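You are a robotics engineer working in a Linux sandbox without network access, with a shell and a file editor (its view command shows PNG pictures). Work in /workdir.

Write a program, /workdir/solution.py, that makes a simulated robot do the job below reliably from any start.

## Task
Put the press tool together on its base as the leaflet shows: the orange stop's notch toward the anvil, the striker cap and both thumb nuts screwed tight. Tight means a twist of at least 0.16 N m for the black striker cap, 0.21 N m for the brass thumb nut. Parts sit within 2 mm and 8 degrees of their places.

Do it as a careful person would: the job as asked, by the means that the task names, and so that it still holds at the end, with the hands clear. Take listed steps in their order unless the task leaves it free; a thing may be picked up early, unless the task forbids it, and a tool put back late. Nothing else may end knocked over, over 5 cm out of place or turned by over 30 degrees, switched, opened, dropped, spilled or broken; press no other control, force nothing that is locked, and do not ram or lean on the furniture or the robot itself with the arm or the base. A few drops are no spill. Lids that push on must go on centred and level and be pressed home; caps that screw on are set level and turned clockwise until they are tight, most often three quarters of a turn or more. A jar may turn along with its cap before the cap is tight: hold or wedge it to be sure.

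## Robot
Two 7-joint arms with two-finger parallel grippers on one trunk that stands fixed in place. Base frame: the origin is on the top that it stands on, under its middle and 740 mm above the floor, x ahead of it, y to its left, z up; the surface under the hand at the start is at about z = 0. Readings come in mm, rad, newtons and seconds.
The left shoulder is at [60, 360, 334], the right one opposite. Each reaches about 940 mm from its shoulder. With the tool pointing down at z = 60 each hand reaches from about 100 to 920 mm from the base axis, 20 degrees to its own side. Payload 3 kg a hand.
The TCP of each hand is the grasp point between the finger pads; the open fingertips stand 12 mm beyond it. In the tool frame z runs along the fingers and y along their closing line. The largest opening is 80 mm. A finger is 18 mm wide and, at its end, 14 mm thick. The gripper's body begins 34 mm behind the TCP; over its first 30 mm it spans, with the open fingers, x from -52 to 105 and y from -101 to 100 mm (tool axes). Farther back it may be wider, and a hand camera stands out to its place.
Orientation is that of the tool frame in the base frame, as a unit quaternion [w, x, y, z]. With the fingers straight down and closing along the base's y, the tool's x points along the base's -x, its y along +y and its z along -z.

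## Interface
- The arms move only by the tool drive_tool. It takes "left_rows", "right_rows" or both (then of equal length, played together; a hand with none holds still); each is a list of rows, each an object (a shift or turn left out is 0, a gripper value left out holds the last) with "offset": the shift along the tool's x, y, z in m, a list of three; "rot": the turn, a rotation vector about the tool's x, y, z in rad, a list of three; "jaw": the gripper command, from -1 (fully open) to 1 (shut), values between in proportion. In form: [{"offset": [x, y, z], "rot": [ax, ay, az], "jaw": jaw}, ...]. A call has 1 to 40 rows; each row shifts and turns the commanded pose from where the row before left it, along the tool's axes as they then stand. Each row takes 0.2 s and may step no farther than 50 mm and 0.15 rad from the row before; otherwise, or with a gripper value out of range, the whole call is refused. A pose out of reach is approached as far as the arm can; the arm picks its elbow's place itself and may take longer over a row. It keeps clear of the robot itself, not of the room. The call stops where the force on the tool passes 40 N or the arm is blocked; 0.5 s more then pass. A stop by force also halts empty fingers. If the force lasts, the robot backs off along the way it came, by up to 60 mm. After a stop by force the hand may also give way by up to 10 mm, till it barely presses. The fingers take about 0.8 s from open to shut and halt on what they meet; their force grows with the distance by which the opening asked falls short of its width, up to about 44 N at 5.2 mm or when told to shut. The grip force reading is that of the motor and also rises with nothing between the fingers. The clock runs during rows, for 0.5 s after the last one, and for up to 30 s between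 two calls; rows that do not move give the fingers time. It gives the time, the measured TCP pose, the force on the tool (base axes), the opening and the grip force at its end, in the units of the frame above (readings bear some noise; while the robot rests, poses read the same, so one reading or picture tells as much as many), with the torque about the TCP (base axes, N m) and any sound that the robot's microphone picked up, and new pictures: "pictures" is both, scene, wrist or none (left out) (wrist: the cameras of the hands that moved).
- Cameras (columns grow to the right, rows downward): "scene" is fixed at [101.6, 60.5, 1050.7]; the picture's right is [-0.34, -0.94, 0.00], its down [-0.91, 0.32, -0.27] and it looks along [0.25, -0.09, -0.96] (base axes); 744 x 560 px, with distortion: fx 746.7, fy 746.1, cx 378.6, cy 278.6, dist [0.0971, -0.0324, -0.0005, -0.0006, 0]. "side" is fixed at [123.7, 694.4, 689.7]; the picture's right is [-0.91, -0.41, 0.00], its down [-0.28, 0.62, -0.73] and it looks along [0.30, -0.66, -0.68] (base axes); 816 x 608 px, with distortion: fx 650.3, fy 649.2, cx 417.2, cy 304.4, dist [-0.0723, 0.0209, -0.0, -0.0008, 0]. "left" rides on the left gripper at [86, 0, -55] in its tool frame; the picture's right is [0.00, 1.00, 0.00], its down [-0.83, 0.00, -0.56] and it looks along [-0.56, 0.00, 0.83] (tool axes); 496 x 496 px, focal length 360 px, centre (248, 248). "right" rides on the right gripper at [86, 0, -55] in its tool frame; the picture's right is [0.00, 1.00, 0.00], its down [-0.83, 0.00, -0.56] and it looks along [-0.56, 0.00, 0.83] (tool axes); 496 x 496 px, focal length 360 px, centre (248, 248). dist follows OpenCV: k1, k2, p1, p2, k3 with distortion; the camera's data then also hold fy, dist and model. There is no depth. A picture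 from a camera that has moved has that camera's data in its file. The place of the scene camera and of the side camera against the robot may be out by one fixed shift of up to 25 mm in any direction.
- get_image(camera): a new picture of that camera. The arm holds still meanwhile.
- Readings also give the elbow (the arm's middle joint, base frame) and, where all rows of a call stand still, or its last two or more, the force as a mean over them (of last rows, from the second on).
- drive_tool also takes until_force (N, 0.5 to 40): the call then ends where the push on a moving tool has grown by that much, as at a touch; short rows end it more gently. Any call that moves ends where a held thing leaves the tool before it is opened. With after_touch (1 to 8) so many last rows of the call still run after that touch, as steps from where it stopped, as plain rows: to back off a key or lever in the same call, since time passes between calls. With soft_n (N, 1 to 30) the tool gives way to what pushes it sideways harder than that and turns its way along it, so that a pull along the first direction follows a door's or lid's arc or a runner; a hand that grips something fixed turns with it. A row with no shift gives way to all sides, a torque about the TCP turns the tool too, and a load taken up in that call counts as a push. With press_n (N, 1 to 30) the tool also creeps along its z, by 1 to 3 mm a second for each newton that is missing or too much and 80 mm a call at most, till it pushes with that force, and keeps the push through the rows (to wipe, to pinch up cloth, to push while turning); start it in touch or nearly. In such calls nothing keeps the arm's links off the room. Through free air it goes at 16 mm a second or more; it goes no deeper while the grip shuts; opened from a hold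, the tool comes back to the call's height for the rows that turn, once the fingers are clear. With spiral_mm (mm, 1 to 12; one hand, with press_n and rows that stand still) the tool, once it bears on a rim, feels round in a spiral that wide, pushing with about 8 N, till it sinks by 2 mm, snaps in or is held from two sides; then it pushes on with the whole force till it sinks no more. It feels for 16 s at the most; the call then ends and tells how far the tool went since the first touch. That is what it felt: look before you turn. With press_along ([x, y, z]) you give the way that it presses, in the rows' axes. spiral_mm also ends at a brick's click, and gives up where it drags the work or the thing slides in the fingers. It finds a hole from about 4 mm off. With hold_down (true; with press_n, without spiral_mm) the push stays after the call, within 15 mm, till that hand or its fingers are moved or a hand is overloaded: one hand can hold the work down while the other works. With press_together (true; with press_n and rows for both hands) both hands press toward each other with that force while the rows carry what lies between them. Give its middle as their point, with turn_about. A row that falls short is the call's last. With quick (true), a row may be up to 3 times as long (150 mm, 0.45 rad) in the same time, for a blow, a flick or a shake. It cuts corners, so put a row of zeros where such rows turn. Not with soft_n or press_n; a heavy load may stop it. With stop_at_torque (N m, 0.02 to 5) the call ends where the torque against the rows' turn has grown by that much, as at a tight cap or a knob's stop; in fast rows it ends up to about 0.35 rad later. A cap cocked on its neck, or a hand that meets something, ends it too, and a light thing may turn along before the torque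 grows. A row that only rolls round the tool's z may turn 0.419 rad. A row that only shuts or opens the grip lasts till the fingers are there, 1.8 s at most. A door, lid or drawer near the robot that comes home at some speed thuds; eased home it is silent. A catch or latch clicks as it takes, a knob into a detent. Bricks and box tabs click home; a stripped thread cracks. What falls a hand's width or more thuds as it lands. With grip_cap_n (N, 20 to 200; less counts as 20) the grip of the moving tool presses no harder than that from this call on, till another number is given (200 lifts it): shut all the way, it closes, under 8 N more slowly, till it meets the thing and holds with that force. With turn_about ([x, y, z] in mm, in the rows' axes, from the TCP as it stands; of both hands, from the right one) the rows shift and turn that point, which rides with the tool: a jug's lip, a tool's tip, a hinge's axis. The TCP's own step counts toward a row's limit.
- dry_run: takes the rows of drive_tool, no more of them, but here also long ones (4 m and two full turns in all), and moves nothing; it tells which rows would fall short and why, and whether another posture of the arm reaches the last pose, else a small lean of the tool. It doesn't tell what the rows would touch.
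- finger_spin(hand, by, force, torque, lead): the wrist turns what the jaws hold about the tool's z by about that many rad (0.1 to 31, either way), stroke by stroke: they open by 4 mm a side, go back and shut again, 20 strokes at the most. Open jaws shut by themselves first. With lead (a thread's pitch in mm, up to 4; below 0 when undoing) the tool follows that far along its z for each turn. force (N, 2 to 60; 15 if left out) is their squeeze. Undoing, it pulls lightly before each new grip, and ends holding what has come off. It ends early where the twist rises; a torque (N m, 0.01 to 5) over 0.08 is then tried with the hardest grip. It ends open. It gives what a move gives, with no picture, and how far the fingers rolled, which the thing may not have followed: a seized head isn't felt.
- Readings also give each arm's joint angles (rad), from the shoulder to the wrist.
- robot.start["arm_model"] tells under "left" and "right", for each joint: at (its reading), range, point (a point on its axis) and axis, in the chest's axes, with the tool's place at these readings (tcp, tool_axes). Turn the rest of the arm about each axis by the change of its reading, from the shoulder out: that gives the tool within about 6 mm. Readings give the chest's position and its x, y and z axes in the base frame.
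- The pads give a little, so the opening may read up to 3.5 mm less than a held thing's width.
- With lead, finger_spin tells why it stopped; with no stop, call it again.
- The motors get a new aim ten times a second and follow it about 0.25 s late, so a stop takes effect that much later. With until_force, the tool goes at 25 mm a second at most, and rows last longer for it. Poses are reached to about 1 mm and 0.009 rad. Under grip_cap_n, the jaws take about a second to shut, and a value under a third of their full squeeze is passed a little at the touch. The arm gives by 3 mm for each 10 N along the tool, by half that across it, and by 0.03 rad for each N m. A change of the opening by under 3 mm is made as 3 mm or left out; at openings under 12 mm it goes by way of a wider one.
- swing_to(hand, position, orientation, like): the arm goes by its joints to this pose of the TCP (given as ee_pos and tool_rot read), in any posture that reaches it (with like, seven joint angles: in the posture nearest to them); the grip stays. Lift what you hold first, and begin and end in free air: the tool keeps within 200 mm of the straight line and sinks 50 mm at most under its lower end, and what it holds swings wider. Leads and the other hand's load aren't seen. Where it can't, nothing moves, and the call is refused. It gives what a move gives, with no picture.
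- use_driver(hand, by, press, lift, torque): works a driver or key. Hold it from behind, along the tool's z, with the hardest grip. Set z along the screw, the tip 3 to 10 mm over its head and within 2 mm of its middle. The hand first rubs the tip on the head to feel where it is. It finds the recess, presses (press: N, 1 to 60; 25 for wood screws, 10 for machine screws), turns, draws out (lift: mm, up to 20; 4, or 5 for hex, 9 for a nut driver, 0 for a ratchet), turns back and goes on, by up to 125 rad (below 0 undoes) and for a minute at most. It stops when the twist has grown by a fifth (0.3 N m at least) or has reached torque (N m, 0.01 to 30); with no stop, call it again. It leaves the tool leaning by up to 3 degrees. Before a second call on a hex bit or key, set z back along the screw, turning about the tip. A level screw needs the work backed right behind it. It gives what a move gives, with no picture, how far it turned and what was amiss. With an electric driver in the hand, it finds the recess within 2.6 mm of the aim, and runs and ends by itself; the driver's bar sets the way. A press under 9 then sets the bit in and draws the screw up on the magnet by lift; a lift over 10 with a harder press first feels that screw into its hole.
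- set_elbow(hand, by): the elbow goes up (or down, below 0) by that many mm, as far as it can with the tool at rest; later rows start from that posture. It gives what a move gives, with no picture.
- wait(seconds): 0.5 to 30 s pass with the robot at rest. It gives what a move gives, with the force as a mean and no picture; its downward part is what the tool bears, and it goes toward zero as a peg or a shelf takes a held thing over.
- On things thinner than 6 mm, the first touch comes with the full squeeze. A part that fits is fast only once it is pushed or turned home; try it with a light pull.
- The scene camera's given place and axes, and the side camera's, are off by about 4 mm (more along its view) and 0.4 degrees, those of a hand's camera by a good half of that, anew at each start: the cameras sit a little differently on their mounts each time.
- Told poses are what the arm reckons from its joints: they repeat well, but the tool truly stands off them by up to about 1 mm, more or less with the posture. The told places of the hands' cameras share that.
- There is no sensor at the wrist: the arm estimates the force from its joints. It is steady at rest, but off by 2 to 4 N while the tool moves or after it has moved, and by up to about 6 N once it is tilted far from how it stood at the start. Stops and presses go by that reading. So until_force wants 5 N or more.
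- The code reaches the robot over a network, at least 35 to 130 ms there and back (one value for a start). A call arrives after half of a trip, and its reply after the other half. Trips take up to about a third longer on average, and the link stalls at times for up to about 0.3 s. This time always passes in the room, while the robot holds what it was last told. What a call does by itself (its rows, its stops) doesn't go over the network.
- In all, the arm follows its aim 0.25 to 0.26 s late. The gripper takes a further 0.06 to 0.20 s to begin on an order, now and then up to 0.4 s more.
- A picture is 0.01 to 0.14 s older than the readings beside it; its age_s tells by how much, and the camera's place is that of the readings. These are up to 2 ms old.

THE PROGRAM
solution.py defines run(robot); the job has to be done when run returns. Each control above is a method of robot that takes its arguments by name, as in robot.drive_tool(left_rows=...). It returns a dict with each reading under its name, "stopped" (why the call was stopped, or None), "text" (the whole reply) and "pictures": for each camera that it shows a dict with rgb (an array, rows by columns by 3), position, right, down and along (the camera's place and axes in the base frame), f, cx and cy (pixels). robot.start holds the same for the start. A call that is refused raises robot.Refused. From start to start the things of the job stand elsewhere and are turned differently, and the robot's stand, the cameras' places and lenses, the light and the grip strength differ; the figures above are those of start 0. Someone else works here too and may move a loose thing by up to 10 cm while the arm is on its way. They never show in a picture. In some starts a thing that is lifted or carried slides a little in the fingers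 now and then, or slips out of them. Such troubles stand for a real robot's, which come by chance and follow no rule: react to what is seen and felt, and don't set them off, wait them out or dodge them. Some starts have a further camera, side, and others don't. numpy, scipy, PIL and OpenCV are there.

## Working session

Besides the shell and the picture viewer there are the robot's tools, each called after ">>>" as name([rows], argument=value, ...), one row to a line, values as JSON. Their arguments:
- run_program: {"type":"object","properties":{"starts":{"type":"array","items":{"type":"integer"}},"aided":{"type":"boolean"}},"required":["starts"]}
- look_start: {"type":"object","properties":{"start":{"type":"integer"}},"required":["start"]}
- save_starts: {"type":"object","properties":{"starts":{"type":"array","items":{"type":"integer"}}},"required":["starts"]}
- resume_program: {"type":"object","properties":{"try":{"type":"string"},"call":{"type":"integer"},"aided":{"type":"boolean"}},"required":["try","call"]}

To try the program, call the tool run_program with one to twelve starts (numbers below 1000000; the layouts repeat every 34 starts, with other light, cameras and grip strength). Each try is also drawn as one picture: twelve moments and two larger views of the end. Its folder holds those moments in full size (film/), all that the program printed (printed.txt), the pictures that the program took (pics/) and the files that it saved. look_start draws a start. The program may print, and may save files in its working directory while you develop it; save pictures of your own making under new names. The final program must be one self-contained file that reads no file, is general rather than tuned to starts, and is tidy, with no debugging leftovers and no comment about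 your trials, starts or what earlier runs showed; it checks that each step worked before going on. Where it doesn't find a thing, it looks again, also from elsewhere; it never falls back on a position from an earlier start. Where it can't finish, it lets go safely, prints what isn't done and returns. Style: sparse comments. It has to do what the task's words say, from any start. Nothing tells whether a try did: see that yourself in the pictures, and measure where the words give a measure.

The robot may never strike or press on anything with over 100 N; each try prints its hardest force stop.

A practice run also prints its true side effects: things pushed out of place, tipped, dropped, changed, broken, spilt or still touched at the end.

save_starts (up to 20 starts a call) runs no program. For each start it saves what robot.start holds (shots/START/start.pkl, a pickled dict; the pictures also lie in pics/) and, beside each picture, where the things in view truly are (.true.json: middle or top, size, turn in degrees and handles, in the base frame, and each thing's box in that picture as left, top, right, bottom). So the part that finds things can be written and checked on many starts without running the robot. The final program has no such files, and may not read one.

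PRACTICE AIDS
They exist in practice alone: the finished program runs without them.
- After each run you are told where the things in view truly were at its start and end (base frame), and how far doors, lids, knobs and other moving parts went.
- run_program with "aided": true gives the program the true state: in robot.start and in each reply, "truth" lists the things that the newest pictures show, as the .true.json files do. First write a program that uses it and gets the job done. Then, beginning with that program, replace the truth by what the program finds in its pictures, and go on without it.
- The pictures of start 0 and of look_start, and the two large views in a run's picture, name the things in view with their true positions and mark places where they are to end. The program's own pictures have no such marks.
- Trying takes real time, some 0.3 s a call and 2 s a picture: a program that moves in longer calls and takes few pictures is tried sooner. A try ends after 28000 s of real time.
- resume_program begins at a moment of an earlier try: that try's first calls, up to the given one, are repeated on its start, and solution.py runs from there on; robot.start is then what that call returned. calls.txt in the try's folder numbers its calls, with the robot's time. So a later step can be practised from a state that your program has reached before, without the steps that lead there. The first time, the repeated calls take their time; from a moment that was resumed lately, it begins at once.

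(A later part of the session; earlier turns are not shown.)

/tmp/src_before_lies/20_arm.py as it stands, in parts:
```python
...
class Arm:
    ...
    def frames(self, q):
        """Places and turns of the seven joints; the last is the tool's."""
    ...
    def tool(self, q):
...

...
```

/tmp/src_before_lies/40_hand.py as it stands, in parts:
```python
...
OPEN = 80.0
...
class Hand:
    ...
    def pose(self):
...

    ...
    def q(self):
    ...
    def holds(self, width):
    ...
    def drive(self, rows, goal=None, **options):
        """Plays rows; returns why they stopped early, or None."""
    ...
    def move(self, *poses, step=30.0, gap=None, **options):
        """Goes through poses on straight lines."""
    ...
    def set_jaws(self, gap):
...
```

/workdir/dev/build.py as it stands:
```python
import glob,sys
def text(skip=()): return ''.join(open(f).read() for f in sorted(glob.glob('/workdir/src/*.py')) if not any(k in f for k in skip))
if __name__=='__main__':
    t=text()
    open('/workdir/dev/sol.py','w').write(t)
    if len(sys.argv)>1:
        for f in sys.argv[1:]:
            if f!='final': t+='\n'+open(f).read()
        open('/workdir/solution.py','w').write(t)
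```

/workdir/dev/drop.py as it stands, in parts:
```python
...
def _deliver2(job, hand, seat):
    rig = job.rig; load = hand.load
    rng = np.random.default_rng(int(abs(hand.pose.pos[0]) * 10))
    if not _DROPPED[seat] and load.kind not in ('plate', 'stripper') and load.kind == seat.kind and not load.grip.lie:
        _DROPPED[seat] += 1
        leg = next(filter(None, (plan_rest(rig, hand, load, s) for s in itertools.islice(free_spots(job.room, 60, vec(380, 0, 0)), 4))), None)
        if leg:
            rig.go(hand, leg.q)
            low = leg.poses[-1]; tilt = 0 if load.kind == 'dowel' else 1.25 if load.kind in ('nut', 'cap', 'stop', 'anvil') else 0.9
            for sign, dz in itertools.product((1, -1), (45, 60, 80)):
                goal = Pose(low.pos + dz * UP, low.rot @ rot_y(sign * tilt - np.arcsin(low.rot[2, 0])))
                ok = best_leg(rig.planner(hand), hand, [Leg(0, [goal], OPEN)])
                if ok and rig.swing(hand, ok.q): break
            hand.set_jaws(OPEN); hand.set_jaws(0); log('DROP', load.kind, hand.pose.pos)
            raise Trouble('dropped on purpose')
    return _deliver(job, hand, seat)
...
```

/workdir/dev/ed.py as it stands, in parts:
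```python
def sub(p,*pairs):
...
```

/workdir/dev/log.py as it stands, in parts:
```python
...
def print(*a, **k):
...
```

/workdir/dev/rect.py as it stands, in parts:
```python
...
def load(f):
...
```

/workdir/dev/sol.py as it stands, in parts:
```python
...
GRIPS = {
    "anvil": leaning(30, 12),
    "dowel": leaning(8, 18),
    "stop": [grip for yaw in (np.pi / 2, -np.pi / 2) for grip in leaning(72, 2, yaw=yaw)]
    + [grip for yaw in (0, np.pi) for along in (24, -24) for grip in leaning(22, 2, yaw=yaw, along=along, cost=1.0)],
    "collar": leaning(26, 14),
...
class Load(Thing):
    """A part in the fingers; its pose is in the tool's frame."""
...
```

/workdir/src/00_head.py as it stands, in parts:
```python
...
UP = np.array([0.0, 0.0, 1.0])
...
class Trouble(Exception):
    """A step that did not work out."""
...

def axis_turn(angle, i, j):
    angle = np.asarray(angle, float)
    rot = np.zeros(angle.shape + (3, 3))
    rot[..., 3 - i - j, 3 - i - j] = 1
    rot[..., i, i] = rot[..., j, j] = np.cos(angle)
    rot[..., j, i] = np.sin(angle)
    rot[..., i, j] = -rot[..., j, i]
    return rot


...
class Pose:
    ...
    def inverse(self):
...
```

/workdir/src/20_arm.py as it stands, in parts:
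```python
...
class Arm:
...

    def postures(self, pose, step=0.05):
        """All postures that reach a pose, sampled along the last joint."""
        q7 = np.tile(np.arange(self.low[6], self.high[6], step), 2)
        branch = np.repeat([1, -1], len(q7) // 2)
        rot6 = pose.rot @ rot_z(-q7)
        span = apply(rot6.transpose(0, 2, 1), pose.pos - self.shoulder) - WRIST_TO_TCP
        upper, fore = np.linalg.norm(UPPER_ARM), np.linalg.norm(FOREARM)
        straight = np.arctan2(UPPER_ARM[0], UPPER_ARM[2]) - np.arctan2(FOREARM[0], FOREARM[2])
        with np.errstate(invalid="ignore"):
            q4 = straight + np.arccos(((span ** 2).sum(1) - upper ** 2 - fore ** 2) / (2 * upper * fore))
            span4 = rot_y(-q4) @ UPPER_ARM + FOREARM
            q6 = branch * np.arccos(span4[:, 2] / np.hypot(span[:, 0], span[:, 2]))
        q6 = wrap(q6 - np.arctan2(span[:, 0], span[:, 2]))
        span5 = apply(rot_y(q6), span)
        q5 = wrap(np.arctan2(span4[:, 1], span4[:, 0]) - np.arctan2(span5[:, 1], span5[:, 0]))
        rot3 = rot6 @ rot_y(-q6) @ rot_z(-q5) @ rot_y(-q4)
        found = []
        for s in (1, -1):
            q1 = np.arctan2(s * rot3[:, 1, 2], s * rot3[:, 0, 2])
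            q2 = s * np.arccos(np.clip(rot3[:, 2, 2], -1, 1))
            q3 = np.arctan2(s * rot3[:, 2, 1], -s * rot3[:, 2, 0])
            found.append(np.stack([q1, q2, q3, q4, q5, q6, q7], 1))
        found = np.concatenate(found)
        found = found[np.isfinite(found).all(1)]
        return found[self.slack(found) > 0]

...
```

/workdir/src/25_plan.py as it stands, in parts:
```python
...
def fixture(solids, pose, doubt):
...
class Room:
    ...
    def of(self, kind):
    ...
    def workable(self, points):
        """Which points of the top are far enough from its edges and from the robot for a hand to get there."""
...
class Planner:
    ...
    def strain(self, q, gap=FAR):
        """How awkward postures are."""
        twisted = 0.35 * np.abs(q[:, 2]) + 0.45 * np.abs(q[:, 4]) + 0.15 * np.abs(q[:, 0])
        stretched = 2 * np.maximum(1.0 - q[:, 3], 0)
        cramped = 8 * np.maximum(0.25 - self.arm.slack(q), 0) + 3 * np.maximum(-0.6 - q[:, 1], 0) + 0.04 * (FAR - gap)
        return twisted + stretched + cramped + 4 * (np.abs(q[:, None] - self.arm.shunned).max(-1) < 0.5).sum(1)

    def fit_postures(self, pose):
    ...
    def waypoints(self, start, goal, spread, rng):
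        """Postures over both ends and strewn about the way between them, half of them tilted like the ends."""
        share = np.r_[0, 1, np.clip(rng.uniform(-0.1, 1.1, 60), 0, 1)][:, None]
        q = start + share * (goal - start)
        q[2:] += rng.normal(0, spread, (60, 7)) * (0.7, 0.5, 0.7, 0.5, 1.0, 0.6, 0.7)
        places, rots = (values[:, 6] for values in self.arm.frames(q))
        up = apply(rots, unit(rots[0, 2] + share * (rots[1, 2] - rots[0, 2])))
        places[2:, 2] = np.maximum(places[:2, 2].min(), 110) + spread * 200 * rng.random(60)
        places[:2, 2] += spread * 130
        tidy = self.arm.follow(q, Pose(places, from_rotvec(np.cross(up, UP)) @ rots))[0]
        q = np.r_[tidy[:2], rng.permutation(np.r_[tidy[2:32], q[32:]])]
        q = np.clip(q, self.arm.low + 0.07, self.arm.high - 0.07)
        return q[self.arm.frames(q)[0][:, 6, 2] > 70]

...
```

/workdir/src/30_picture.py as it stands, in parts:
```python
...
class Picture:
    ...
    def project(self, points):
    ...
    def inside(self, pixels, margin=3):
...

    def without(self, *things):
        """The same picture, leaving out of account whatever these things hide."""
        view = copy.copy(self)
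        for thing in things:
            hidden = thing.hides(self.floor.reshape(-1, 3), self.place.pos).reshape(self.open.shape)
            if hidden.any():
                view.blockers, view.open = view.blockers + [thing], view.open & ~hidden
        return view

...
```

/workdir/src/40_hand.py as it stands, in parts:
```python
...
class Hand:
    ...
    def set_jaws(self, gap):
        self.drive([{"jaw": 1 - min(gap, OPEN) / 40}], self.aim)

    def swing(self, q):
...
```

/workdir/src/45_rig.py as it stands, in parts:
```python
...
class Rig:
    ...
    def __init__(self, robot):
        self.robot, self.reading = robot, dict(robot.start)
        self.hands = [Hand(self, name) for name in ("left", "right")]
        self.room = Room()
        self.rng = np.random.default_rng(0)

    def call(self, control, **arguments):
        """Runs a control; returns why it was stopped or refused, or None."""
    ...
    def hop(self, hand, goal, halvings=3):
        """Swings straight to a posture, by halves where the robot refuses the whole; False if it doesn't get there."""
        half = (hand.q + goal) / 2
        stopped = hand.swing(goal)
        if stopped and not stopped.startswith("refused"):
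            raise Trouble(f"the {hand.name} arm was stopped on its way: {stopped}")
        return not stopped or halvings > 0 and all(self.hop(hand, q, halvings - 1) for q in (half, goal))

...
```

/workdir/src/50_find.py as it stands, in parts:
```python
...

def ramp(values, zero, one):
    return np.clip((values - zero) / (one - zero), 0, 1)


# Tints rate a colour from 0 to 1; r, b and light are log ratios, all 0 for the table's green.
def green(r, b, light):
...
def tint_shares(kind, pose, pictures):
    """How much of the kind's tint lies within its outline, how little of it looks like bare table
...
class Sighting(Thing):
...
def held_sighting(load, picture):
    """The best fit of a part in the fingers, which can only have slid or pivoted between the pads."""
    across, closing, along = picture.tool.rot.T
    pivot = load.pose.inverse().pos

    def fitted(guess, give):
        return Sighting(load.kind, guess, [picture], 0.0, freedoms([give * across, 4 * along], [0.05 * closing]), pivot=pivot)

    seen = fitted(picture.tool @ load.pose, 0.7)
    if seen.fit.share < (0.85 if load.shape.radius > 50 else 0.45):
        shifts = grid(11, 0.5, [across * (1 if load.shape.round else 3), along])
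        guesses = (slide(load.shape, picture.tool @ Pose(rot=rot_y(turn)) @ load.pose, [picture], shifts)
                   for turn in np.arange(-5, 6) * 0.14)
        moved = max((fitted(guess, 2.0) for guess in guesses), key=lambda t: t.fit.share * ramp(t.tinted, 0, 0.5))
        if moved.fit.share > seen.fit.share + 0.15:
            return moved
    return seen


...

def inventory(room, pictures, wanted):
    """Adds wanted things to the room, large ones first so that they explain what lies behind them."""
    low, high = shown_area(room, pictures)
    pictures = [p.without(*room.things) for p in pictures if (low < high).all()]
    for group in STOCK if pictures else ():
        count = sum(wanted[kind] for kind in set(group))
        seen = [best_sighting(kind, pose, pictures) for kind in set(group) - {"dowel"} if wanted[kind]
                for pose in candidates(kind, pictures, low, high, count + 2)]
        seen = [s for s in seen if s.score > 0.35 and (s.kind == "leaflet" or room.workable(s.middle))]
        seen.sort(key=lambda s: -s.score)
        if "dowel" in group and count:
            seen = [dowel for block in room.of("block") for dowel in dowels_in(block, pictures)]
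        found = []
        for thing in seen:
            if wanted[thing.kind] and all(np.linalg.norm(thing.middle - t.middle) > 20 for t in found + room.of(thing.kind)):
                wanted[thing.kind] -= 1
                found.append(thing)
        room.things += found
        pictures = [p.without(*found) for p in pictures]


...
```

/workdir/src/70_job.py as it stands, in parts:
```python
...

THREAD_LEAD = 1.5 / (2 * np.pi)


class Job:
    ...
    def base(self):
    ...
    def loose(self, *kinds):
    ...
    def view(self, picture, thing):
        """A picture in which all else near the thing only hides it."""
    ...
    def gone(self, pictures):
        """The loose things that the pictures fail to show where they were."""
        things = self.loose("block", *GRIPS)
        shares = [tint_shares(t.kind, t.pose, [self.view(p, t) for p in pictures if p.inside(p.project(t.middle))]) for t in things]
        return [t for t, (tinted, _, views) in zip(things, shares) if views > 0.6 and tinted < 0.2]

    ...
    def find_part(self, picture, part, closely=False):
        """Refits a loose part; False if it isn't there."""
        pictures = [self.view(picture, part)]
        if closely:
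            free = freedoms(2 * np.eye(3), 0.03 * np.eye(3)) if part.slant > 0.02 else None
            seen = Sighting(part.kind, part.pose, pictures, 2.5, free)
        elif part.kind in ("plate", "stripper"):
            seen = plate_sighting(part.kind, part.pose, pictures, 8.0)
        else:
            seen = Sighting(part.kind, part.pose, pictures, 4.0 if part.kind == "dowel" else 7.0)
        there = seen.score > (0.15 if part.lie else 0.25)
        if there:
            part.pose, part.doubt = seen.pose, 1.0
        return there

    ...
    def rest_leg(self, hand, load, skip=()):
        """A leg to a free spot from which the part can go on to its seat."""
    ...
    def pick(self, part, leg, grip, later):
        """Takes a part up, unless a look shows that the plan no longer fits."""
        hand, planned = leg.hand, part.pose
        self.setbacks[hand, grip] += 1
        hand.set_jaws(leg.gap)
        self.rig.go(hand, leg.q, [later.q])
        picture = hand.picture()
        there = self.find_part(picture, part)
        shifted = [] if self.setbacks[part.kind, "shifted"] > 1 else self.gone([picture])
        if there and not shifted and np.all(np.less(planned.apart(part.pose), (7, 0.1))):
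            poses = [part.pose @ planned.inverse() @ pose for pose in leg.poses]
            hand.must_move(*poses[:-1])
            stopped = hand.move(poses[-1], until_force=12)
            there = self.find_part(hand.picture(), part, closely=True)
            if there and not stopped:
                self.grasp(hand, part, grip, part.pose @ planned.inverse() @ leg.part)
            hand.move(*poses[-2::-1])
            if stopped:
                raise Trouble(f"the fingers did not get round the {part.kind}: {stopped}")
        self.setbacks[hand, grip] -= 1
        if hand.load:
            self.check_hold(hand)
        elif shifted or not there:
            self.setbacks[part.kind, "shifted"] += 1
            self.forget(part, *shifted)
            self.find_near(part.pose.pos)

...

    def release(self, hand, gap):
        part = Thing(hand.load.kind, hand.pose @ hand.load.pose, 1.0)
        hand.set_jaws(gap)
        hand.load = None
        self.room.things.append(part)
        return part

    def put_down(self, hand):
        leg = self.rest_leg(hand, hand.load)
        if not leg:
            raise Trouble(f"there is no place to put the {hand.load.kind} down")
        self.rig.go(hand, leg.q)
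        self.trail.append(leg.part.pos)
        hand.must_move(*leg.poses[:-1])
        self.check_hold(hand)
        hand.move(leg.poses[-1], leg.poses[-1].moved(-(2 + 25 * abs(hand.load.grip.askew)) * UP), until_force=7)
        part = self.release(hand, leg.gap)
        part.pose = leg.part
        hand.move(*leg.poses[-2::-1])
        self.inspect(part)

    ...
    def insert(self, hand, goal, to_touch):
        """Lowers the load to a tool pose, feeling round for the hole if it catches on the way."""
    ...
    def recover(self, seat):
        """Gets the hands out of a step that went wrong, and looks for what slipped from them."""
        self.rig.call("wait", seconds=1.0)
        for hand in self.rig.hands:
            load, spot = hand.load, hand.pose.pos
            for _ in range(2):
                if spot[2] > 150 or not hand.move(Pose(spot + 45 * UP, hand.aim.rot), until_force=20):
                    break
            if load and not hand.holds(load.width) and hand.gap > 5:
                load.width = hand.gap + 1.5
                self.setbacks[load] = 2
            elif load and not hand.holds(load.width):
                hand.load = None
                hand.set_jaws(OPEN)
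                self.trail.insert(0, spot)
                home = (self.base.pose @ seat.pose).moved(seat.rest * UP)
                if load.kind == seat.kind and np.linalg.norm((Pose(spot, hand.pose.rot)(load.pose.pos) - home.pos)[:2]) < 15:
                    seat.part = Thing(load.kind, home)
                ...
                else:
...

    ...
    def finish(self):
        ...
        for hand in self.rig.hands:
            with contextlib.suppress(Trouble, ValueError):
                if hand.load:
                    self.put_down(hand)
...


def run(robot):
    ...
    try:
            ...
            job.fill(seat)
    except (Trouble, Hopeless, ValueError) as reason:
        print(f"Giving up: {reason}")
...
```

```bash
cd /workdir && python3 - <<'E'
import numpy as np
d=np.load('/tmp/post.npz'); ref,ok=d['ref'],d['ok']
print(ref.shape, ok.shape)
import matplotlib
E
python3 - <<'E'
import numpy as np
d=np.load('/tmp/post.npz'); ref,ok=d['ref'][:, -7:],d['ok'][:, -7:]
for q4 in (2.6,2.7,2.75,2.8,2.85,2.9):
  print(q4, [(q3,int(((ref[:,3]>q4)&(abs(ref[:,2])>q3)).sum()), int(((ok[:,3]>q4)&(abs(ok[:,2])>q3)).sum())) for q3 in (0,0.5,0.8,1.0,1.2,1.5)])
r=ref[~((ref[:,3]>2.75)&(abs(ref[:,2])>0.8))]
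print(np.unique(r.round(1),axis=0))
E
```

```text
(329, 7) (3294, 7)
2.6 [(0, 208, 1095), (0.5, 195, 74), (0.8, 182, 38), (1.0, 178, 15), (1.2, 171, 7), (1.5, 166, 2)]
2.7 [(0, 194, 721), (0.5, 187, 57), (0.8, 178, 31), (1.0, 175, 11), (1.2, 170, 5), (1.5, 166, 1)]
2.75 [(0, 189, 533), (0.5, 182, 47), (0.8, 177, 25), (1.0, 175, 10), (1.2, 170, 5), (1.5, 166, 1)]
2.8 [(0, 179, 366), (0.5, 178, 30), (0.8, 175, 16), (1.0, 173, 5), (1.2, 170, 3), (1.5, 166, 1)]
2.85 [(0, 153, 252), (0.5, 152, 24), (0.8, 152, 13), (1.0, 151, 5), (1.2, 148, 3), (1.5, 144, 1)]
2.9 [(0, 75, 77), (0.5, 75, 17), (0.8, 75, 11), (1.0, 74, 5), (1.2, 71, 3), (1.5, 71, 1)]
[[-1.8  0.2  0.8 ...  2.6 -0.2 -0.9]
 [-1.4  0.4  0.6 ...  0.9  0.2 -1.5]
 [-1.1 -0.1 -0.  ... -0.   0.8  1.8]
 ...
 [ 1.8 -0.1 -0.2 ... -0.   0.7 -0.5]
 [ 1.8 -0.  -0.2 ... -0.   0.7 -0.5]
 [ 1.9 -0.  -0.3 ... -0.   0.7 -0.5]]Traceback (most recent call last):
  File "<stdin>", line 4, in <module>
ModuleNotFoundError: No module named 'matplotlib'
```

```bash
cd /workdir && cat dev/ed.py && python3 - <<'E'
import sys; sys.path.insert(0,'dev')
from ed import sub
sub('src/00_head.py', ('''def axis_turn(angle, i, j):''', '''def ramp(values, zero, one):
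    return np.clip((values - zero) / (one - zero), 0, 1)


def axis_turn(angle, i, j):'''))
sub('src/50_find.py', ('''def ramp(values, zero, one):
    return np.clip((values - zero) / (one - zero), 0, 1)


''', ''),
('''        moved = max((fitted(guess, 2.0) for guess in guesses), key=lambda t: t.fit.share * ramp(t.tinted, 0, 0.5))
''', '''        tries = [t for t in (fitted(guess, 2.0) for guess in guesses) if t.fit.count > 0.5 * seen.fit.count]
        moved = max(tries, key=lambda t: t.fit.share * ramp(t.tinted, 0, 0.5), default=seen)
'''),
('''def inventory(room, pictures, wanted):''', '''def belief(room, seen):
    """A sighting's score, less where it lies so far from the base that it may belong to other work."""
    away = min((np.linalg.norm(seen.middle - base.pose.pos) for base in room.of("base")), default=0)
    return seen.score * ramp(away, 1150, 580) * (seen.kind == "leaflet" or room.workable(seen.middle))


def inventory(room, pictures, wanted):'''),
('''        seen = [s for s in seen if s.score > 0.35 and (s.kind == "leaflet" or room.workable(s.middle))]
        seen.sort(key=lambda s: -s.score)
''', '''        seen = sorted((s for s in seen if belief(room, s) > 0.35), key=lambda s: -belief(room, s))
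'''))
sub('src/20_arm.py', ('''    def postures(self, pose, step=0.05):''', '''    def folded(self, q):
        """From 0 to 1, how closely the forearm is folded in toward the shoulder."""
        return ramp(q[:, 3], 2.65, 2.8) * ramp(np.abs(q[:, 2]), 0.8, 1.2)

    def postures(self, pose, step=0.05):'''))
sub('src/25_plan.py', ('''        return twisted + stretched + cramped + 4 * (np.abs(q[:, None] - self.arm.shunned).max(-1) < 0.5).sum(1)
''', '''        shunned = (np.abs(q[:, None] - self.arm.shunned)[..., :6].max(-1) < 0.4).sum(1)
        return twisted + stretched + cramped + 6 * self.arm.folded(q) + 4 * shunned
'''),
('''        return q[self.arm.frames(q)[0][:, 6, 2] > 70]''', '''        return q[(self.arm.frames(q)[0][:, 6, 2] > 70) & (self.arm.folded(q) < 0.5)]'''))
sub('src/40_hand.py', ('''        self.drive([{"jaw": 1 - min(gap, OPEN) / 40}], self.aim)
''', '''        for _ in range(3):
            if not self.drive([{"jaw": 1 - min(gap, OPEN) / 40}], self.aim):
                break
'''))
sub('src/45_rig.py', ('''        self.rng = np.random.default_rng(0)
''', '''        self.rng = np.random.default_rng(0)
        self.bumps = 0
'''),
('''            raise Trouble(f"the {hand.name} arm was stopped on its way: {stopped}")
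''', '''            self.bumps += 1
            raise (Trouble if self.bumps < 6 else Hopeless)(f"the {hand.name} arm was stopped on its way: {stopped}")
'''))
sub('src/70_job.py', ('''        things = self.loose("block", *GRIPS)
        shares = [tint_shares(t.kind, t.pose, [self.view(p, t) for p in pictures if p.inside(p.project(t.middle))]) for t in things]
''', '''        things = self.loose("block", *GRIPS)
        shares = [tint_shares(t.kind, t.pose, [self.view(p, t) for p in pictures if p.overlooks(t.middle)]) for t in things]
'''),
('''        there = seen.score > (0.15 if part.lie else 0.25)
''', '''        there = seen.score > 0.15 if part.lie else seen.score > 0.25 and seen.fit.share > 0.28
'''),
('''            hand.move(*poses[-2::-1])
            if stopped:
''', '''            if hand.move(*poses[-2::-1]) and hand.load and hand.pose.pos[2] < poses[-1].pos[2] + 3:
                self.leave_stuck(hand, leg.gap)
            if stopped:
'''),
('''    def release(self, hand, gap):''', '''    def leave_stuck(self, hand, gap):
        """Lets go of a thing that doesn't come up; from the second time on it is taken for a fixture."""
        part = self.release(hand, gap)
        kind = part.kind
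        self.setbacks[kind, "stuck"] += 1
        if self.setbacks[kind, "stuck"] > 1:
            part.kind = "fixture"
        raise Trouble(f"the {kind} did not come up")

    def release(self, hand, gap):'''),
('''        leg = self.rest_leg(hand, hand.load)
        if not leg:
            raise Trouble(f"there is no place to put the {hand.load.kind} down")
''', '''        load = hand.load
        leg = self.rest_leg(hand, load) or self.rest_leg(hand, Load(load.kind, load.grip.tool.inverse(), load.grip))
        if not leg:
            raise Trouble(f"there is no place to put the {load.kind} down")
'''),
('''-(2 + 25 * abs(hand.load.grip.askew)) * UP''', '''-(2 + 25 * abs(load.grip.askew)) * UP'''),
('''            load, spot = hand.load, hand.pose.pos
            for _ in range(2):
''', '''            load, spot = hand.load, hand.pose.pos
            if load and not hand.holds(load.width):
                hand.set_jaws(0)
            for _ in range(2):
'''),
('''            with contextlib.suppress(Trouble, ValueError):
                if hand.load:''', '''            with contextlib.suppress(*FAILURES):
                if hand.load:'''),
('''            with contextlib.suppress(Trouble, ValueError):
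                if hand.pose''', '''            with contextlib.suppress(*FAILURES):
                if hand.pose'''),
('''    except (Trouble, Hopeless, ValueError) as reason:''', '''    except FAILURES as reason:'''),
('''THREAD_LEAD = 1.5 / (2 * np.pi)
''', '''THREAD_LEAD = 1.5 / (2 * np.pi)
FAILURES = (Trouble, Hopeless, ValueError)
'''))
sub('src/30_picture.py', ('''    def without(self, *things):''', '''    def overlooks(self, point):
        """Whether a point is in the frame, not far away and seen from well above."""
        sight = self.place.pos - point
        return self.inside(self.project(point)) and np.linalg.norm(sight) < min(650, 3 * sight[2])

    def without(self, *things):'''))
E
grep -n "ramp\|import" dev/blind.py dev/drop.py dev/tw.py | head -20; cat dev/drop.py; cat dev/rep.py
```

```text
def sub(p,*pairs):
    p='/workdir/'+p; s=open(p).read()
    for a,b in pairs:
        assert s.count(a)==1,(p,a,s.count(a))
        s=s.replace(a,b)
    open(p,'w').write(s)
def between(p,a,b,new):
    p='/workdir/'+p; s=open(p).read(); i=s.index(a); j=s.index(b,i) if b else len(s)
    open(p,'w').write(s[:i]+new+s[j:])
dev/blind.py:2:import sys,os,time; sys.path[:0]=['/workdir/dev','/workdir']
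dev/blind.py:3:from fake import *
dev/blind.py:5:import fake, solution as S, io, contextlib
dev/blind.py:28:    import re
dev/tw.py:2:import sys; sys.path.insert(0,'/workdir/dev')
dev/tw.py:3:from sol import *
dev/tw.py:4:from truth import things
dev/tw.py:5:import pickle
dev/tw.py:26:import glob, os
dev/tw.py:72:import json
dev/tw.py:75:    from scipy.spatial import cKDTree
_deliver = Job.deliver
_DROPPED = collections.Counter()
def _deliver2(job, hand, seat):
    rig = job.rig; load = hand.load
    rng = np.random.default_rng(int(abs(hand.pose.pos[0]) * 10))
    if not _DROPPED[seat] and load.kind not in ('plate', 'stripper') and load.kind == seat.kind and not load.grip.lie:
        _DROPPED[seat] += 1
        leg = next(filter(None, (plan_rest(rig, hand, load, s) for s in itertools.islice(free_spots(job.room, 60, vec(380, 0, 0)), 4))), None)
        if leg:
            rig.go(hand, leg.q)
            low = leg.poses[-1]; tilt = 0 if load.kind == 'dowel' else 1.25 if load.kind in ('nut', 'cap', 'stop', 'anvil') else 0.9
            for sign, dz in itertools.product((1, -1), (45, 60, 80)):
                goal = Pose(low.pos + dz * UP, low.rot @ rot_y(sign * tilt - np.arcsin(low.rot[2, 0])))
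                ok = best_leg(rig.planner(hand), hand, [Leg(0, [goal], OPEN)])
                if ok and rig.swing(hand, ok.q): break
            hand.set_jaws(OPEN); hand.set_jaws(0); log('DROP', load.kind, hand.pose.pos)
            raise Trouble('dropped on purpose')
    return _deliver(job, hand, seat)
Job.deliver = _deliver2
import sys,glob,re
for d in sorted(glob.glob(f'/workdir/runs/{sys.argv[1]}*'),key=lambda d:int(d.split('start')[1])):
    L=open(d+'/log.txt').read().split('\n'); n=int(d.split('start')[1]); last=''; ev=[]
    for l in L:
        m=re.match(r'  #(\d+) t([\d.]+)',l)
        if m: last=m[1]; t=m[2]
        if 'left the tool' in l: ev.append(f'#{last} SLIP')
        elif l.startswith('!!'): ev.append(f'#{last} '+l[3:].replace('; trying again','')[:int(sys.argv[2]) if len(sys.argv)>2 else 80])
        elif l.startswith(('> put_down','> find_near','> find_lost','> relocate','< NO ROUTE','> reseat')): ev.append(l[2:11])
        elif 'REFUSED' in l: ev.append('refused')
    out=[]
    for e in ev:
        k=re.sub(r'#\d+ ','',e)
        if out and out[-1][0]==k: out[-1][2]+=1
        else: out.append([k,e,1])
    print(f'== {n} (L{n%34}) t={t} calls={last}:',' | '.join(e+(f' x{c}' if c>1 else '') for _,e,c in out)[:1100])
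```

```bash
cd /workdir && python3 dev/build.py dev/log.py && cat dev/blind.py | head -40 && nproc && mkdir -p /tmp/bl && (time (seq 0 33 | xargs -P 8 -I{} sh -c 'OMP_NUM_THREADS=1 timeout 500 python3 dev/blind.py {} > /tmp/bl/{}.txt 2>&1')) 2>&1 | grep real; for i in $(seq 0 33); do tail -n 1 /tmp/bl/$i.txt | cut -c1-200; done
```

```text
# planning only: true things, no pictures
import sys,os,time; sys.path[:0]=['/workdir/dev','/workdir']
from fake import *
os.makedirs("/tmp/dry/x",exist_ok=True); os.chdir("/tmp/dry/x")
import fake, solution as S, io, contextlib
def blind(n,hook=None):
    d=f'/tmp/dry/b{n}'; os.makedirs(d,exist_ok=True); S._LOG=open(d+'/log.txt','w',buffering=1)
    Fake.get_image=lambda s,camera:{'pictures':{camera:None}}
    f=Fake(n,hook)
    class P:
        tool=None
        def without(s,*a): return s
    def pic(h,data=None): p=P(); p.tool=h.pose; return p
    S.Hand.picture=pic
    def stock(job):
        job.room.right_wall=f.wall+0.; job.room.back_wall=690. if n in(4,13,27,28) else 740.
        job.room.things=[S.Thing(t.kind,S.Pose(t.pose.pos,t.pose.rot),2.5) for t in f.W]
        for l in job.room.of('leaflet'): l.doubt=12.; job.room.things.append(S.leaflet_stand(l))
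        job.base.doubt=1.
        for h in job.rig.hands: h.shift(max(370-h.pose.pos[2],0)*UP)
    S.Job.take_stock=stock; S.Job.find_base=lambda *a:True; S.Job.find_part=lambda *a,**k:True; S.Job.find_load=lambda *a:True; S.Job.inspect=lambda *a:None
    S.Job.gone=lambda *a:[]; S.Job.height_over_seat=lambda j,p,s,e:e; S.Job.refit_near=lambda *a:None; S.Job.measure=lambda *a:0.
    def hopeless(j,*a): raise S.Hopeless('search')
    S.Job.find_near=S.Job.find_lost=hopeless
    t=time.time(); out=io.StringIO()
    with contextlib.redirect_stdout(out): S.run(f)
    L=open(d+'/log.txt').read()
    import re
    costs=[sum(map(float,re.findall(r'leg\(\w+ ([\d.]+)',l)))+float(re.search(r'grip\([\d.]+ ([\d.]+)',l)[1]) for l in L.split('\n') if l.startswith('> pick')]
    print(n,'%.0fs'%(time.time()-t),'swings',f.swings,'rests',L.count('> put_down'),'picks',L.count('> pick'),'worst %.1f'%max(costs),'refused',L.count('REFUSED'),out.getvalue().replace('\n',' | ')[-300:],flush=True)
if __name__=='__main__':
    os.makedirs('/tmp/dry/x',exist_ok=True); os.chdir('/tmp/dry/x')
    for n in sys.argv[1:]: blind(int(n))
2
Still running in the background as job /tmp/bash_jobs.1000/c3d8e5a4f110 (pid 8589).
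```

```bash
cd /workdir && sleep 420; for i in $(seq 0 33); do tail -n 1 /tmp/bl/$i.txt 2>/dev/null| cut -c1-200; done; cat /tmp/bash_jobs.1000/c3d8e5a4f110/rc
```

```text
0 116s swings 67 rests 0 picks 14 worst 5.4 refused 0 The press tool is together. | 
1 160s swings 74 rests 0 picks 14 worst 3.9 refused 0 The press tool is together. | 
2 183s swings 83 rests 1 picks 15 worst 6.0 refused 0 The press tool is together. | 
3 112s swings 68 rests 0 picks 14 worst 4.0 refused 0 The press tool is together. | 
4 164s swings 75 rests 0 picks 14 worst 7.3 refused 0 The press tool is together. | 
5 129s swings 70 rests 0 picks 14 worst 5.4 refused 0 The press tool is together. | 
6 159s swings 68 rests 0 picks 14 worst 6.1 refused 0 The press tool is together. | 
7 162s swings 65 rests 0 picks 14 worst 8.3 refused 0 The press tool is together. | 
8 179s swings 59 rests 0 picks 14 worst 4.0 refused 0 The press tool is together. | 
9 180s swings 69 rests 0 picks 14 worst 3.7 refused 0 The press tool is together. | 
10 205s swings 68 rests 0 picks 14 worst 7.7 refused 0 The press tool is together. | 
11 492s swings 74 rests 0 picks 14 worst 7.1 refused 0 Giving up: the nut could not be put in its place | Not done: nut | 
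12 187s swings 75 rests 0 picks 14 worst 6.0 refused 0 The press tool is together. | 
13 234s swings 69 rests 0 picks 14 worst 8.3 refused 0 The press tool is together. | 
14 193s swings 71 rests 0 picks 14 worst 8.0 refused 0 The press tool is together. | 
15 493s swings 78 rests 0 picks 14 worst 6.7 refused 0 Giving up: the nut could not be put in its place | Not done: nut | 
16 174s swings 73 rests 0 picks 14 worst 5.5 refused 0 The press tool is together. | 
17 136s swings 75 rests 0 picks 14 worst 4.6 refused 0 The press tool is together. | 
18 102s swings 71 rests 0 picks 14 worst 4.8 refused 0 The press tool is together. | 
19 136s swings 93 rests 1 picks 15 worst 6.9 refused 0 The press tool is together. | 
20 98s swings 57 rests 0 picks 14 worst 5.9 refused 0 The press tool is together. | 
21 186s swings 83 rests 0 picks 14 worst 5.8 refused 0 The press tool is together. | 
22 66s swings 53 rests 0 picks 10 worst 7.8 refused 0 Giving up: search | Not done: plate, punch, cap, nut, nut | 
23 131s swings 76 rests 0 picks 14 worst 5.5 refused 0 The press tool is together. | 
24 87s swings 63 rests 0 picks 14 worst 3.5 refused 0 The press tool is together. | 
25 137s swings 72 rests 0 picks 14 worst 4.3 refused 0 The press tool is together. | 
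26 105s swings 65 rests 0 picks 14 worst 3.5 refused 0 The press tool is together. | 
27 143s swings 78 rests 0 picks 14 worst 4.7 refused 0 The press tool is together. | 
28 119s swings 73 rests 0 picks 14 worst 6.8 refused 0 The press tool is together. | 
29 100s swings 70 rests 0 picks 14 worst 4.5 refused 0 The press tool is together. | 
30 96s swings 69 rests 0 picks 13 worst 4.7 refused 0 Giving up: search | Not done: nut | 
31 81s swings 76 rests 0 picks 14 worst 4.9 refused 0 The press tool is together. | 
32 73s swings 65 rests 0 picks 14 worst 3.9 refused 0 The press tool is together. | 
33 43s swings 66 rests 0 picks 14 worst 4.8 refused 0 The press tool is together. | 
0
```

```bash
cd /workdir && for n in 11 15; do grep -n "NO ROUTE\|^!!\|^> tighten\|^> deliver.*nut" /tmp/dry/b$n/log.txt | head -14 | cut -c1-250; done
```

```text
224:> tighten seat:cap
308:> deliver right seat:nut
317:> tighten seat:nut
408:> deliver right seat:nut
417:> tighten seat:nut
501:!! the nut did not come tight; trying again
504:> tighten seat:nut
513:!! the nut did not come tight; trying again
516:> tighten seat:nut
524:!! the nut did not come tight; trying again
527:> tighten seat:nut
535:!! the nut did not come tight; trying again
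538:> tighten seat:nut
547:!! the nut did not come tight; trying again
226:> tighten seat:cap
310:> deliver right seat:nut
319:> tighten seat:nut
409:> deliver right seat:nut
416:> tighten seat:nut
558:!! the nut did not come tight; trying again
561:> tighten seat:nut
570:!! the nut did not come tight; trying again
573:> tighten seat:nut
581:!! the nut did not come tight; trying again
584:> tighten seat:nut
592:!! the nut did not come tight; trying again
595:> tighten seat:nut
604:!! the nut did not come tight; trying again
```

```bash
cd /workdir && sed -n 408,503p /tmp/dry/b11/log.txt | cut -c1-150 | awk 'NR<22 || NR>60'; cat dev/fake.py | head -120
```

```text
> deliver right seat:nut
  #350 t0.0 swing r [ 304.7 -716.5  155.1] F [0. 0. 0.] Tz 0 gap 30.55 30   
  #351 t0.0 swing r [ 340.1 -496.   158. ] F [0. 0. 0.] Tz 0 gap 30.55 30   
  #352 t0.0 drive r [ 339.3 -495.9  144.2] F [0. 0. 0.] Tz 0 gap 30.55 30   
  #353 t0.0 drive r [ 339.3 -495.9  144.2] F [0. 0. 0.] Tz 0 gap 30.55 30   
  #354 t0.0 drive r [ 338.8 -496.3  131. ] F [0. 0. 0.] Tz 0 gap 30.55 30 {'until_force': 10} force 
< insert -> True 0.0s
  #355 t0.0 drive r [ 338.8 -496.3  131. ] F [0. 0. 0.] Tz 0 gap 40.0 30   
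  #356 t0.0 drive r [ 339.8 -495.7  157.9] F [0. 0. 0.] Tz 0 gap 40.0 30   
> tighten seat:nut
  #357 t0.0 drive r [ 339.8 -495.7  157.9] F [0. 0. 0.] Tz 0 gap 40.0 30   
  #358 t0.0 swing r [ 340.1 -496.   178.2] F [0. 0. 0.] Tz 0 gap 40.0 30   
  #359 t0.0 drive r [ 340.1 -496.   151.2] F [0. 0. 0.] Tz 0 gap 40.0 30   
  #360 t0.0 drive r [ 340.1 -496.   133.2] F [0. 0. 0.] Tz 0 gap 40.0 30 {'until_force': 12}  
  #361 t0.0 drive r [ 340.1 -496.   133.2] F [0. 0. 0.] Tz 0 gap 30.55 30   
  #362 t0.0 drive r [ 340.  -496.2  132.9] F [0. 0. 0.] Tz 0 gap 30.55 30 {'stop_at_torque': 0.3}  
  #363 t0.0 drive r [ 340.  -496.2  132.9] F [0. 0. 0.] Tz 0 gap 40.0 30   
  #364 t0.0 drive r [ 340.2 -496.1  133. ] F [0. 0. 0.] Tz 0 gap 40.0 30   
  #365 t0.0 drive r [ 340.2 -496.1  133. ] F [0. 0. 0.] Tz 0 gap 30.55 30   
  #366 t0.0 drive r [ 340.2 -496.3  132.7] F [0. 0. 0.] Tz 0 gap 30.55 30 {'stop_at_torque': 0.3}  
  #367 t0.0 drive r [ 340.2 -496.3  132.7] F [0. 0. 0.] Tz 0 gap 40.0 30   
  #407 t0.0 drive r [ 341.5 -497.8  131. ] F [0. 0. 0.] Tz 0 gap 40.0 30   
  #408 t0.0 drive r [ 341.7 -497.8  131. ] F [0. 0. 0.] Tz 0 gap 40.0 30   
  #409 t0.0 drive r [ 341.7 -497.8  131. ] F [0. 0. 0.] Tz 0 gap 30.3 30   
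  #410 t0.0 drive r [ 341.6 -498.   130.8] F [0. 0. 0.] Tz 0 gap 30.3 30 {'stop_at_torque': 0.3}  
  #411 t0.0 drive r [ 341.6 -498.   130.8] F [0. 0. 0.] Tz 0 gap 40.0 30   
  #412 t0.0 drive r [ 341.8 -497.9  130.9] F [0. 0. 0.] Tz 0 gap 40.0 30   
  #413 t0.0 drive r [ 341.8 -497.9  130.9] F [0. 0. 0.] Tz 0 gap 30.3 30   
  #414 t0.0 drive r [ 341.8 -498.1  130.6] F [0. 0. 0.] Tz 0 gap 30.3 30 {'stop_at_torque': 0.3}  
  #415 t0.0 drive r [ 341.8 -498.1  130.6] F [0. 0. 0.] Tz 0 gap 40.0 30   
  #416 t0.0 drive r [ 342.  -498.   130.7] F [0. 0. 0.] Tz 0 gap 40.0 30   
  #417 t0.0 drive r [ 342.  -498.   130.7] F [0. 0. 0.] Tz 0 gap 30.3 30   
  #418 t0.0 drive r [ 341.9 -498.2  130.4] F [0. 0. 0.] Tz 0 gap 30.3 30 {'stop_at_torque': 0.3}  
  #419 t0.0 drive r [ 341.9 -498.2  130.4] F [0. 0. 0.] Tz 0 gap 40.0 30   
  #420 t0.0 drive r [ 342.1 -498.2  130.5] F [0. 0. 0.] Tz 0 gap 40.0 30   
  #421 t0.0 drive r [ 342.1 -498.2  130.5] F [0. 0. 0.] Tz 0 gap 30.05 30   
  #422 t0.0 drive r [ 342.  -498.4  130.3] F [0. 0. 0.] Tz 0 gap 30.05 30 {'stop_at_torque': 0.3}  
  #423 t0.0 drive r [ 342.  -498.4  130.3] F [0. 0. 0.] Tz 0 gap 40.0 30   
  #424 t0.0 drive r [ 342.2 -498.3  130.3] F [0. 0. 0.] Tz 0 gap 40.0 30   
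  #425 t0.0 drive r [ 342.2 -498.3  130.3] F [0. 0. 0.] Tz 0 gap 30.55 30   
  #426 t0.0 drive r [ 342.2 -498.5  130.1] F [0. 0. 0.] Tz 0 gap 30.55 30 {'stop_at_torque': 0.3}  
  #427 t0.0 drive r [ 342.2 -498.5  130.1] F [0. 0. 0.] Tz 0 gap 40.0 30   
  #428 t0.0 drive r [ 342.4 -498.4  130.2] F [0. 0. 0.] Tz 0 gap 40.0 30   
  #429 t0.0 drive r [ 342.4 -498.4  130.2] F [0. 0. 0.] Tz 0 gap 30.3 30   
  #430 t0.0 drive r [ 342.3 -498.6  129.9] F [0. 0. 0.] Tz 0 gap 30.3 30 {'stop_at_torque': 0.3}  
  #431 t0.0 drive r [ 342.3 -498.6  129.9] F [0. 0. 0.] Tz 0 gap 40.0 30   
  #432 t0.0 drive r [ 342.5 -498.5  130. ] F [0. 0. 0.] Tz 0 gap 40.0 30   
  #433 t0.0 drive r [ 342.5 -498.5  130. ] F [0. 0. 0.] Tz 0 gap 30.05 30   
  #434 t0.0 drive r [ 342.4 -498.7  129.7] F [0. 0. 0.] Tz 0 gap 30.05 30 {'stop_at_torque': 0.3}  
  #435 t0.0 drive r [ 342.4 -498.7  129.7] F [0. 0. 0.] Tz 0 gap 40.0 30   
  #436 t0.0 drive r [ 342.6 -498.7  129.8] F [0. 0. 0.] Tz 0 gap 40.0 30   
  #437 t0.0 drive r [ 342.6 -498.7  129.8] F [0. 0. 0.] Tz 0 gap 0.0 30   
  #438 t0.0 drive r [ 342.6 -498.7  129.8] F [0. 0. 0.] Tz 0 gap 40.0 30   
  #439 t0.0 drive r [ 344.9 -500.   174.7] F [0. 0. 0.] Tz 0 gap 40.0 30   
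!! the nut did not come tight; trying again
> recover seat:nut
  #440 t0.0 wait r [ 344.9 -500.   174.7] F [0. 0. 0.] Tz 0 gap 40.0 30 {'seconds': 1.0}  
# stand-in for the robot: kinematics, flat-shaded pictures, grasping; no contact physics
from tw import *
COL={'base':(185,185,172),'anvil':(190,150,50),'nut':(190,150,50),'dowel':(190,190,178),'stop':(230,110,25),'collar':(30,32,30),'cap':(34,34,36),'spring':(35,55,95),'stripper':(205,205,190),'plate':(170,25,20),'punch':(190,190,178),'block':(160,120,78),'rack':(150,112,75),'leaflet':(210,208,195)}
def rawtruth(n):
    T=things(n)
    for run in glob.glob(f'/workdir/runs/01[1-3]_start{n+34}'):
        for f in glob.glob(run+'/rec/*.pkl'):
            for t in pickle.load(open(f,'rb'))[3] or []:
                if not any(o['name']==t['name'] and np.linalg.norm(np.subtract(o['centre'],t['centre']))<5 for o in T): T.append(t)
    if n in LEAF and not any('press tool leaflet'==t['name'] for t in T): T.append({'name':'press tool leaflet','centre':[*LEAF[n],133],'yaw':-90})
    return T
def world(n):
    R=[t for t in rawtruth(n) if t['name'] in KIND]; W=true_things(R)
    for t,r in zip(W,R):
        if t.kind=='plate' and r.get('tilt'):
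            rest=[o for o in W if o.kind in('rack','stop')]; best=None
            ring=np.concatenate([SHAPES['plate'].solids[0].outline(4.0)[0]*k for k in(1,.6,.2)])
            for a in np.arange(0,6.28,.05):
                rot=from_rotvec(np.radians(r['tilt'])*vec(np.cos(a),np.sin(a),0))@rot_z(np.radians(r['yaw'])); P=Pose(r['centre']-rot@(10*UP),rot); pts=P(ring)
                e=abs(pts[:,2].min())+abs(min([o.shape.distance(o.pose.inverse()(pts)).min() for o in rest]+[9]))
                if best is None or e<best[0]: best=e,P
            t.pose=best[1]
    if not any(t.kind=='block' for t in W):
        a,b=[t for t in W if t.kind=='dowel']; W.append(Thing('block',flat_pose(*a.pose((46,0,0))[:2],0,a.pose.yaw)))
    return W
class Fake:
    class Refused(Exception): pass
    def __init__(s,n,hook=None):
        s.start=dict(start(n)); s.r={k:v for k,v in s.start.items() if k!='pictures'}; s.wall=WALL[n]; s.W=world(n); s.hook=hook
        s.arms={h:Arm(s.start['arm_model'][h],s.start['chest position']) for h in('left','right')}
        s.q={h:np.array(s.start[h+'_joint angles'])*s.arms[h].signs for h in s.arms}; s.swings=0; s.held={}; s.turned={}; s.worst=99
        s.base=[t for t in s.W if t.kind=='base'][0]
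        s.start['pictures']={h:s.get_image(h)['pictures'][h] for h in s.arms}
    def tool(s,h): return s.arms[h].tool(s.q[h])
    def reply(s,stopped=None):
        for h,a in s.arms.items():
            P=s.tool(h); s.r[h+'_ee_pos']=P.pos; s.r[h+'_tool_rot']=np.roll(Rotation.from_matrix(P.rot).as_quat(),1); s.r[h+'_joint angles']=s.q[h]*a.signs
            if h in s.held: s.held[h][0].pose=P@s.held[h][1]
        if s.hook: s.hook(s)
        return dict(s.r,stopped=stopped)
    def swing_to(s,hand,position,orientation,like):
        s.q[hand]=np.array(like)*s.arms[hand].signs; s.swings+=1; return s.reply()
    def floor(s,t):
        l=s.base.pose.inverse()(t.pose.pos)
        for seat in leaflet_seats():
            if seat.kind==t.kind and np.linalg.norm((l-seat.pose.pos)[:2])<3:
                return seat.pose.pos[2]+(max(seat.drops[0]-s.turned.get(t,0)*THREAD_LEAD,0) if seat.torque else 0),seat
        return 0,None
    def jaw(s,h,gap):
        P=s.tool(h)
        if gap<5 and h not in s.held:
            for t in sorted(s.W,key=lambda t:t.kind!='cap'):
                if t.kind in GRIPS:
                    pts=P(np.array([(x,y,z) for y in np.arange(-40,40,.25) for x,z in((0,0),(0,5),(0,10),(-6,8),(6,8))]))
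                    ins=(t.shape.distance(t.pose.inverse()(pts))<0).reshape(-1,5).any(1)
                    if ins.any() and abs(np.flatnonzero(ins).mean()-160)<16: s.held[h]=t,P.inverse()@t.pose; s.r[h+'_finger_gap']=ins.sum()/4-1.2; s.r[h+'_grip_force']=30; return
        elif gap>5 and h in s.held:
            t=s.held.pop(h)[0]; t.pose=flat_pose(*t.pose.pos[:2],s.floor(t)[0],t.pose.yaw)
        if h not in s.held: s.r[h+'_finger_gap']=gap
    def drive_tool(s,left_rows=None,right_rows=None,**kw):
        h='left' if left_rows else 'right'; a=s.arms[h]; P=s.tool(h); s.r[h+'_torque']=[0,0,0]
        for row in left_rows or right_rows:
            turn=np.array(row.get('rot',(0,0,0)),float)
            if np.linalg.norm(turn)>(.15 if np.abs(turn[:2]).max()>1e-9 else .419) or np.linalg.norm(row.get('offset',0))>.05: raise s.Refused('row too long')
            Q=P@Pose(np.array(row.get('offset',(0,0,0)))*1000,from_rotvec(turn)); stop=None
            if h in s.held:
                t,rel=s.held[h]; z,seat=s.floor(t); low=(Q@rel).pos[2]-z
                if seat and seat.torque and -(P.rot@turn)[2]>.01 and low<12:
                    if z<=seat.pose.pos[2]:
                        s.r[h+'_torque']=[0,0,.55]
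                        if 'stop_at_torque' in kw: return s.reply('torque')
                    s.turned[t]=s.turned.get(t,0)-(P.rot@turn)[2]
                elif low<0 and 'until_force' in kw: Q=Q.moved(-low*UP); stop='force'
            P=Q; s.q[h]=a.follow(s.q[h][None],P)[0][0]; s.reply()
            if 'jaw' in row: s.jaw(h,40*(1-row['jaw']))
            if stop: return s.reply(stop)
        return s.reply()
    def get_image(s,camera):
        C=s.tool(camera)@CAMERA_MOUNT; im=np.full((992,992,3),(190,180,165),np.uint8); inv=C.inverse()
        def px(p):
            l=inv(p); return np.int32(np.clip(l[:,:2]/np.maximum(l[:,2:],5)*720+495.5,-9000,9000)*16),l[:,2].min()>5
        for x in range(-110,740,50):
            for y in range(s.wall,1000,50):
                u,ok=px(np.array([(x,y,0),(x+50,y,0),(x+50,y+50,0),(x,y+50,0)],float))
                if ok: cv2.fillConvexPoly(im,u,(125,140,118),8,4)
        for t,so in sorted([(t,so) for t in s.W for so in t.shape.solids],key=lambda a:(a[0].pose((0,0,a[1].z1 if a[1].z1<100 else 60 if a[1].z1<110 else 121))[2]+a[0].shape.height*.01)):
            ring=so.outline(2.0)[0]; top,ok=px(t.pose(ring+so.z1*UP)); z0=so.z0
            if t.kind=='base' and z0==24: z0=max([24]+[o.pose.pos[2]+o.shape.height for o in s.W if o.kind=='collar' and np.linalg.norm((o.pose.pos-t.pose(so.centre))[:2])<3 and o.pose.pos[2]<30])
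            cut=max(z0,(24 if s.floor(t)[1] else 20 if t.kind=='dowel' and abs(t.pose.pos[2]-6)<1 else 0)-t.pose.pos[2]) if t.kind in('anvil','dowel') else z0
            bot,ok2=px(t.pose(ring+cut*UP))
            if ok and ok2:
                c=np.array(COL[t.kind],float); k=.8 if so.z1<100 else .72
                cv2.fillConvexPoly(im,cv2.convexHull(np.r_[top,bot]),tuple(c*k),8,4); cv2.fillConvexPoly(im,top,tuple(c*(1 if so.z1<100 else 1.15)),8,4)
                for pts,_ in t.shape.marks:
                    if abs(pts[0,2]-so.z1)<.1: cv2.fillPoly(im,[px(t.pose(pts))[0]],tuple(c*.7),8,4)
        rgb=cv2.resize(im,(496,496),interpolation=cv2.INTER_AREA)
        truth=[{'name':[k for k,v in KIND.items() if v==t.kind][0],'centre':t.middle,'tilt':round(np.degrees(t.pose.tilt))} for t in s.W]
        return {'pictures':{camera:dict(rgb=rgb,f=360.,cx=248.,cy=248.,position=C.pos,right=C.rot[:,0],down=C.rot[:,1],along=C.rot[:,2])},'truth':truth}
    def wait(s,**kw): return s.reply()
```

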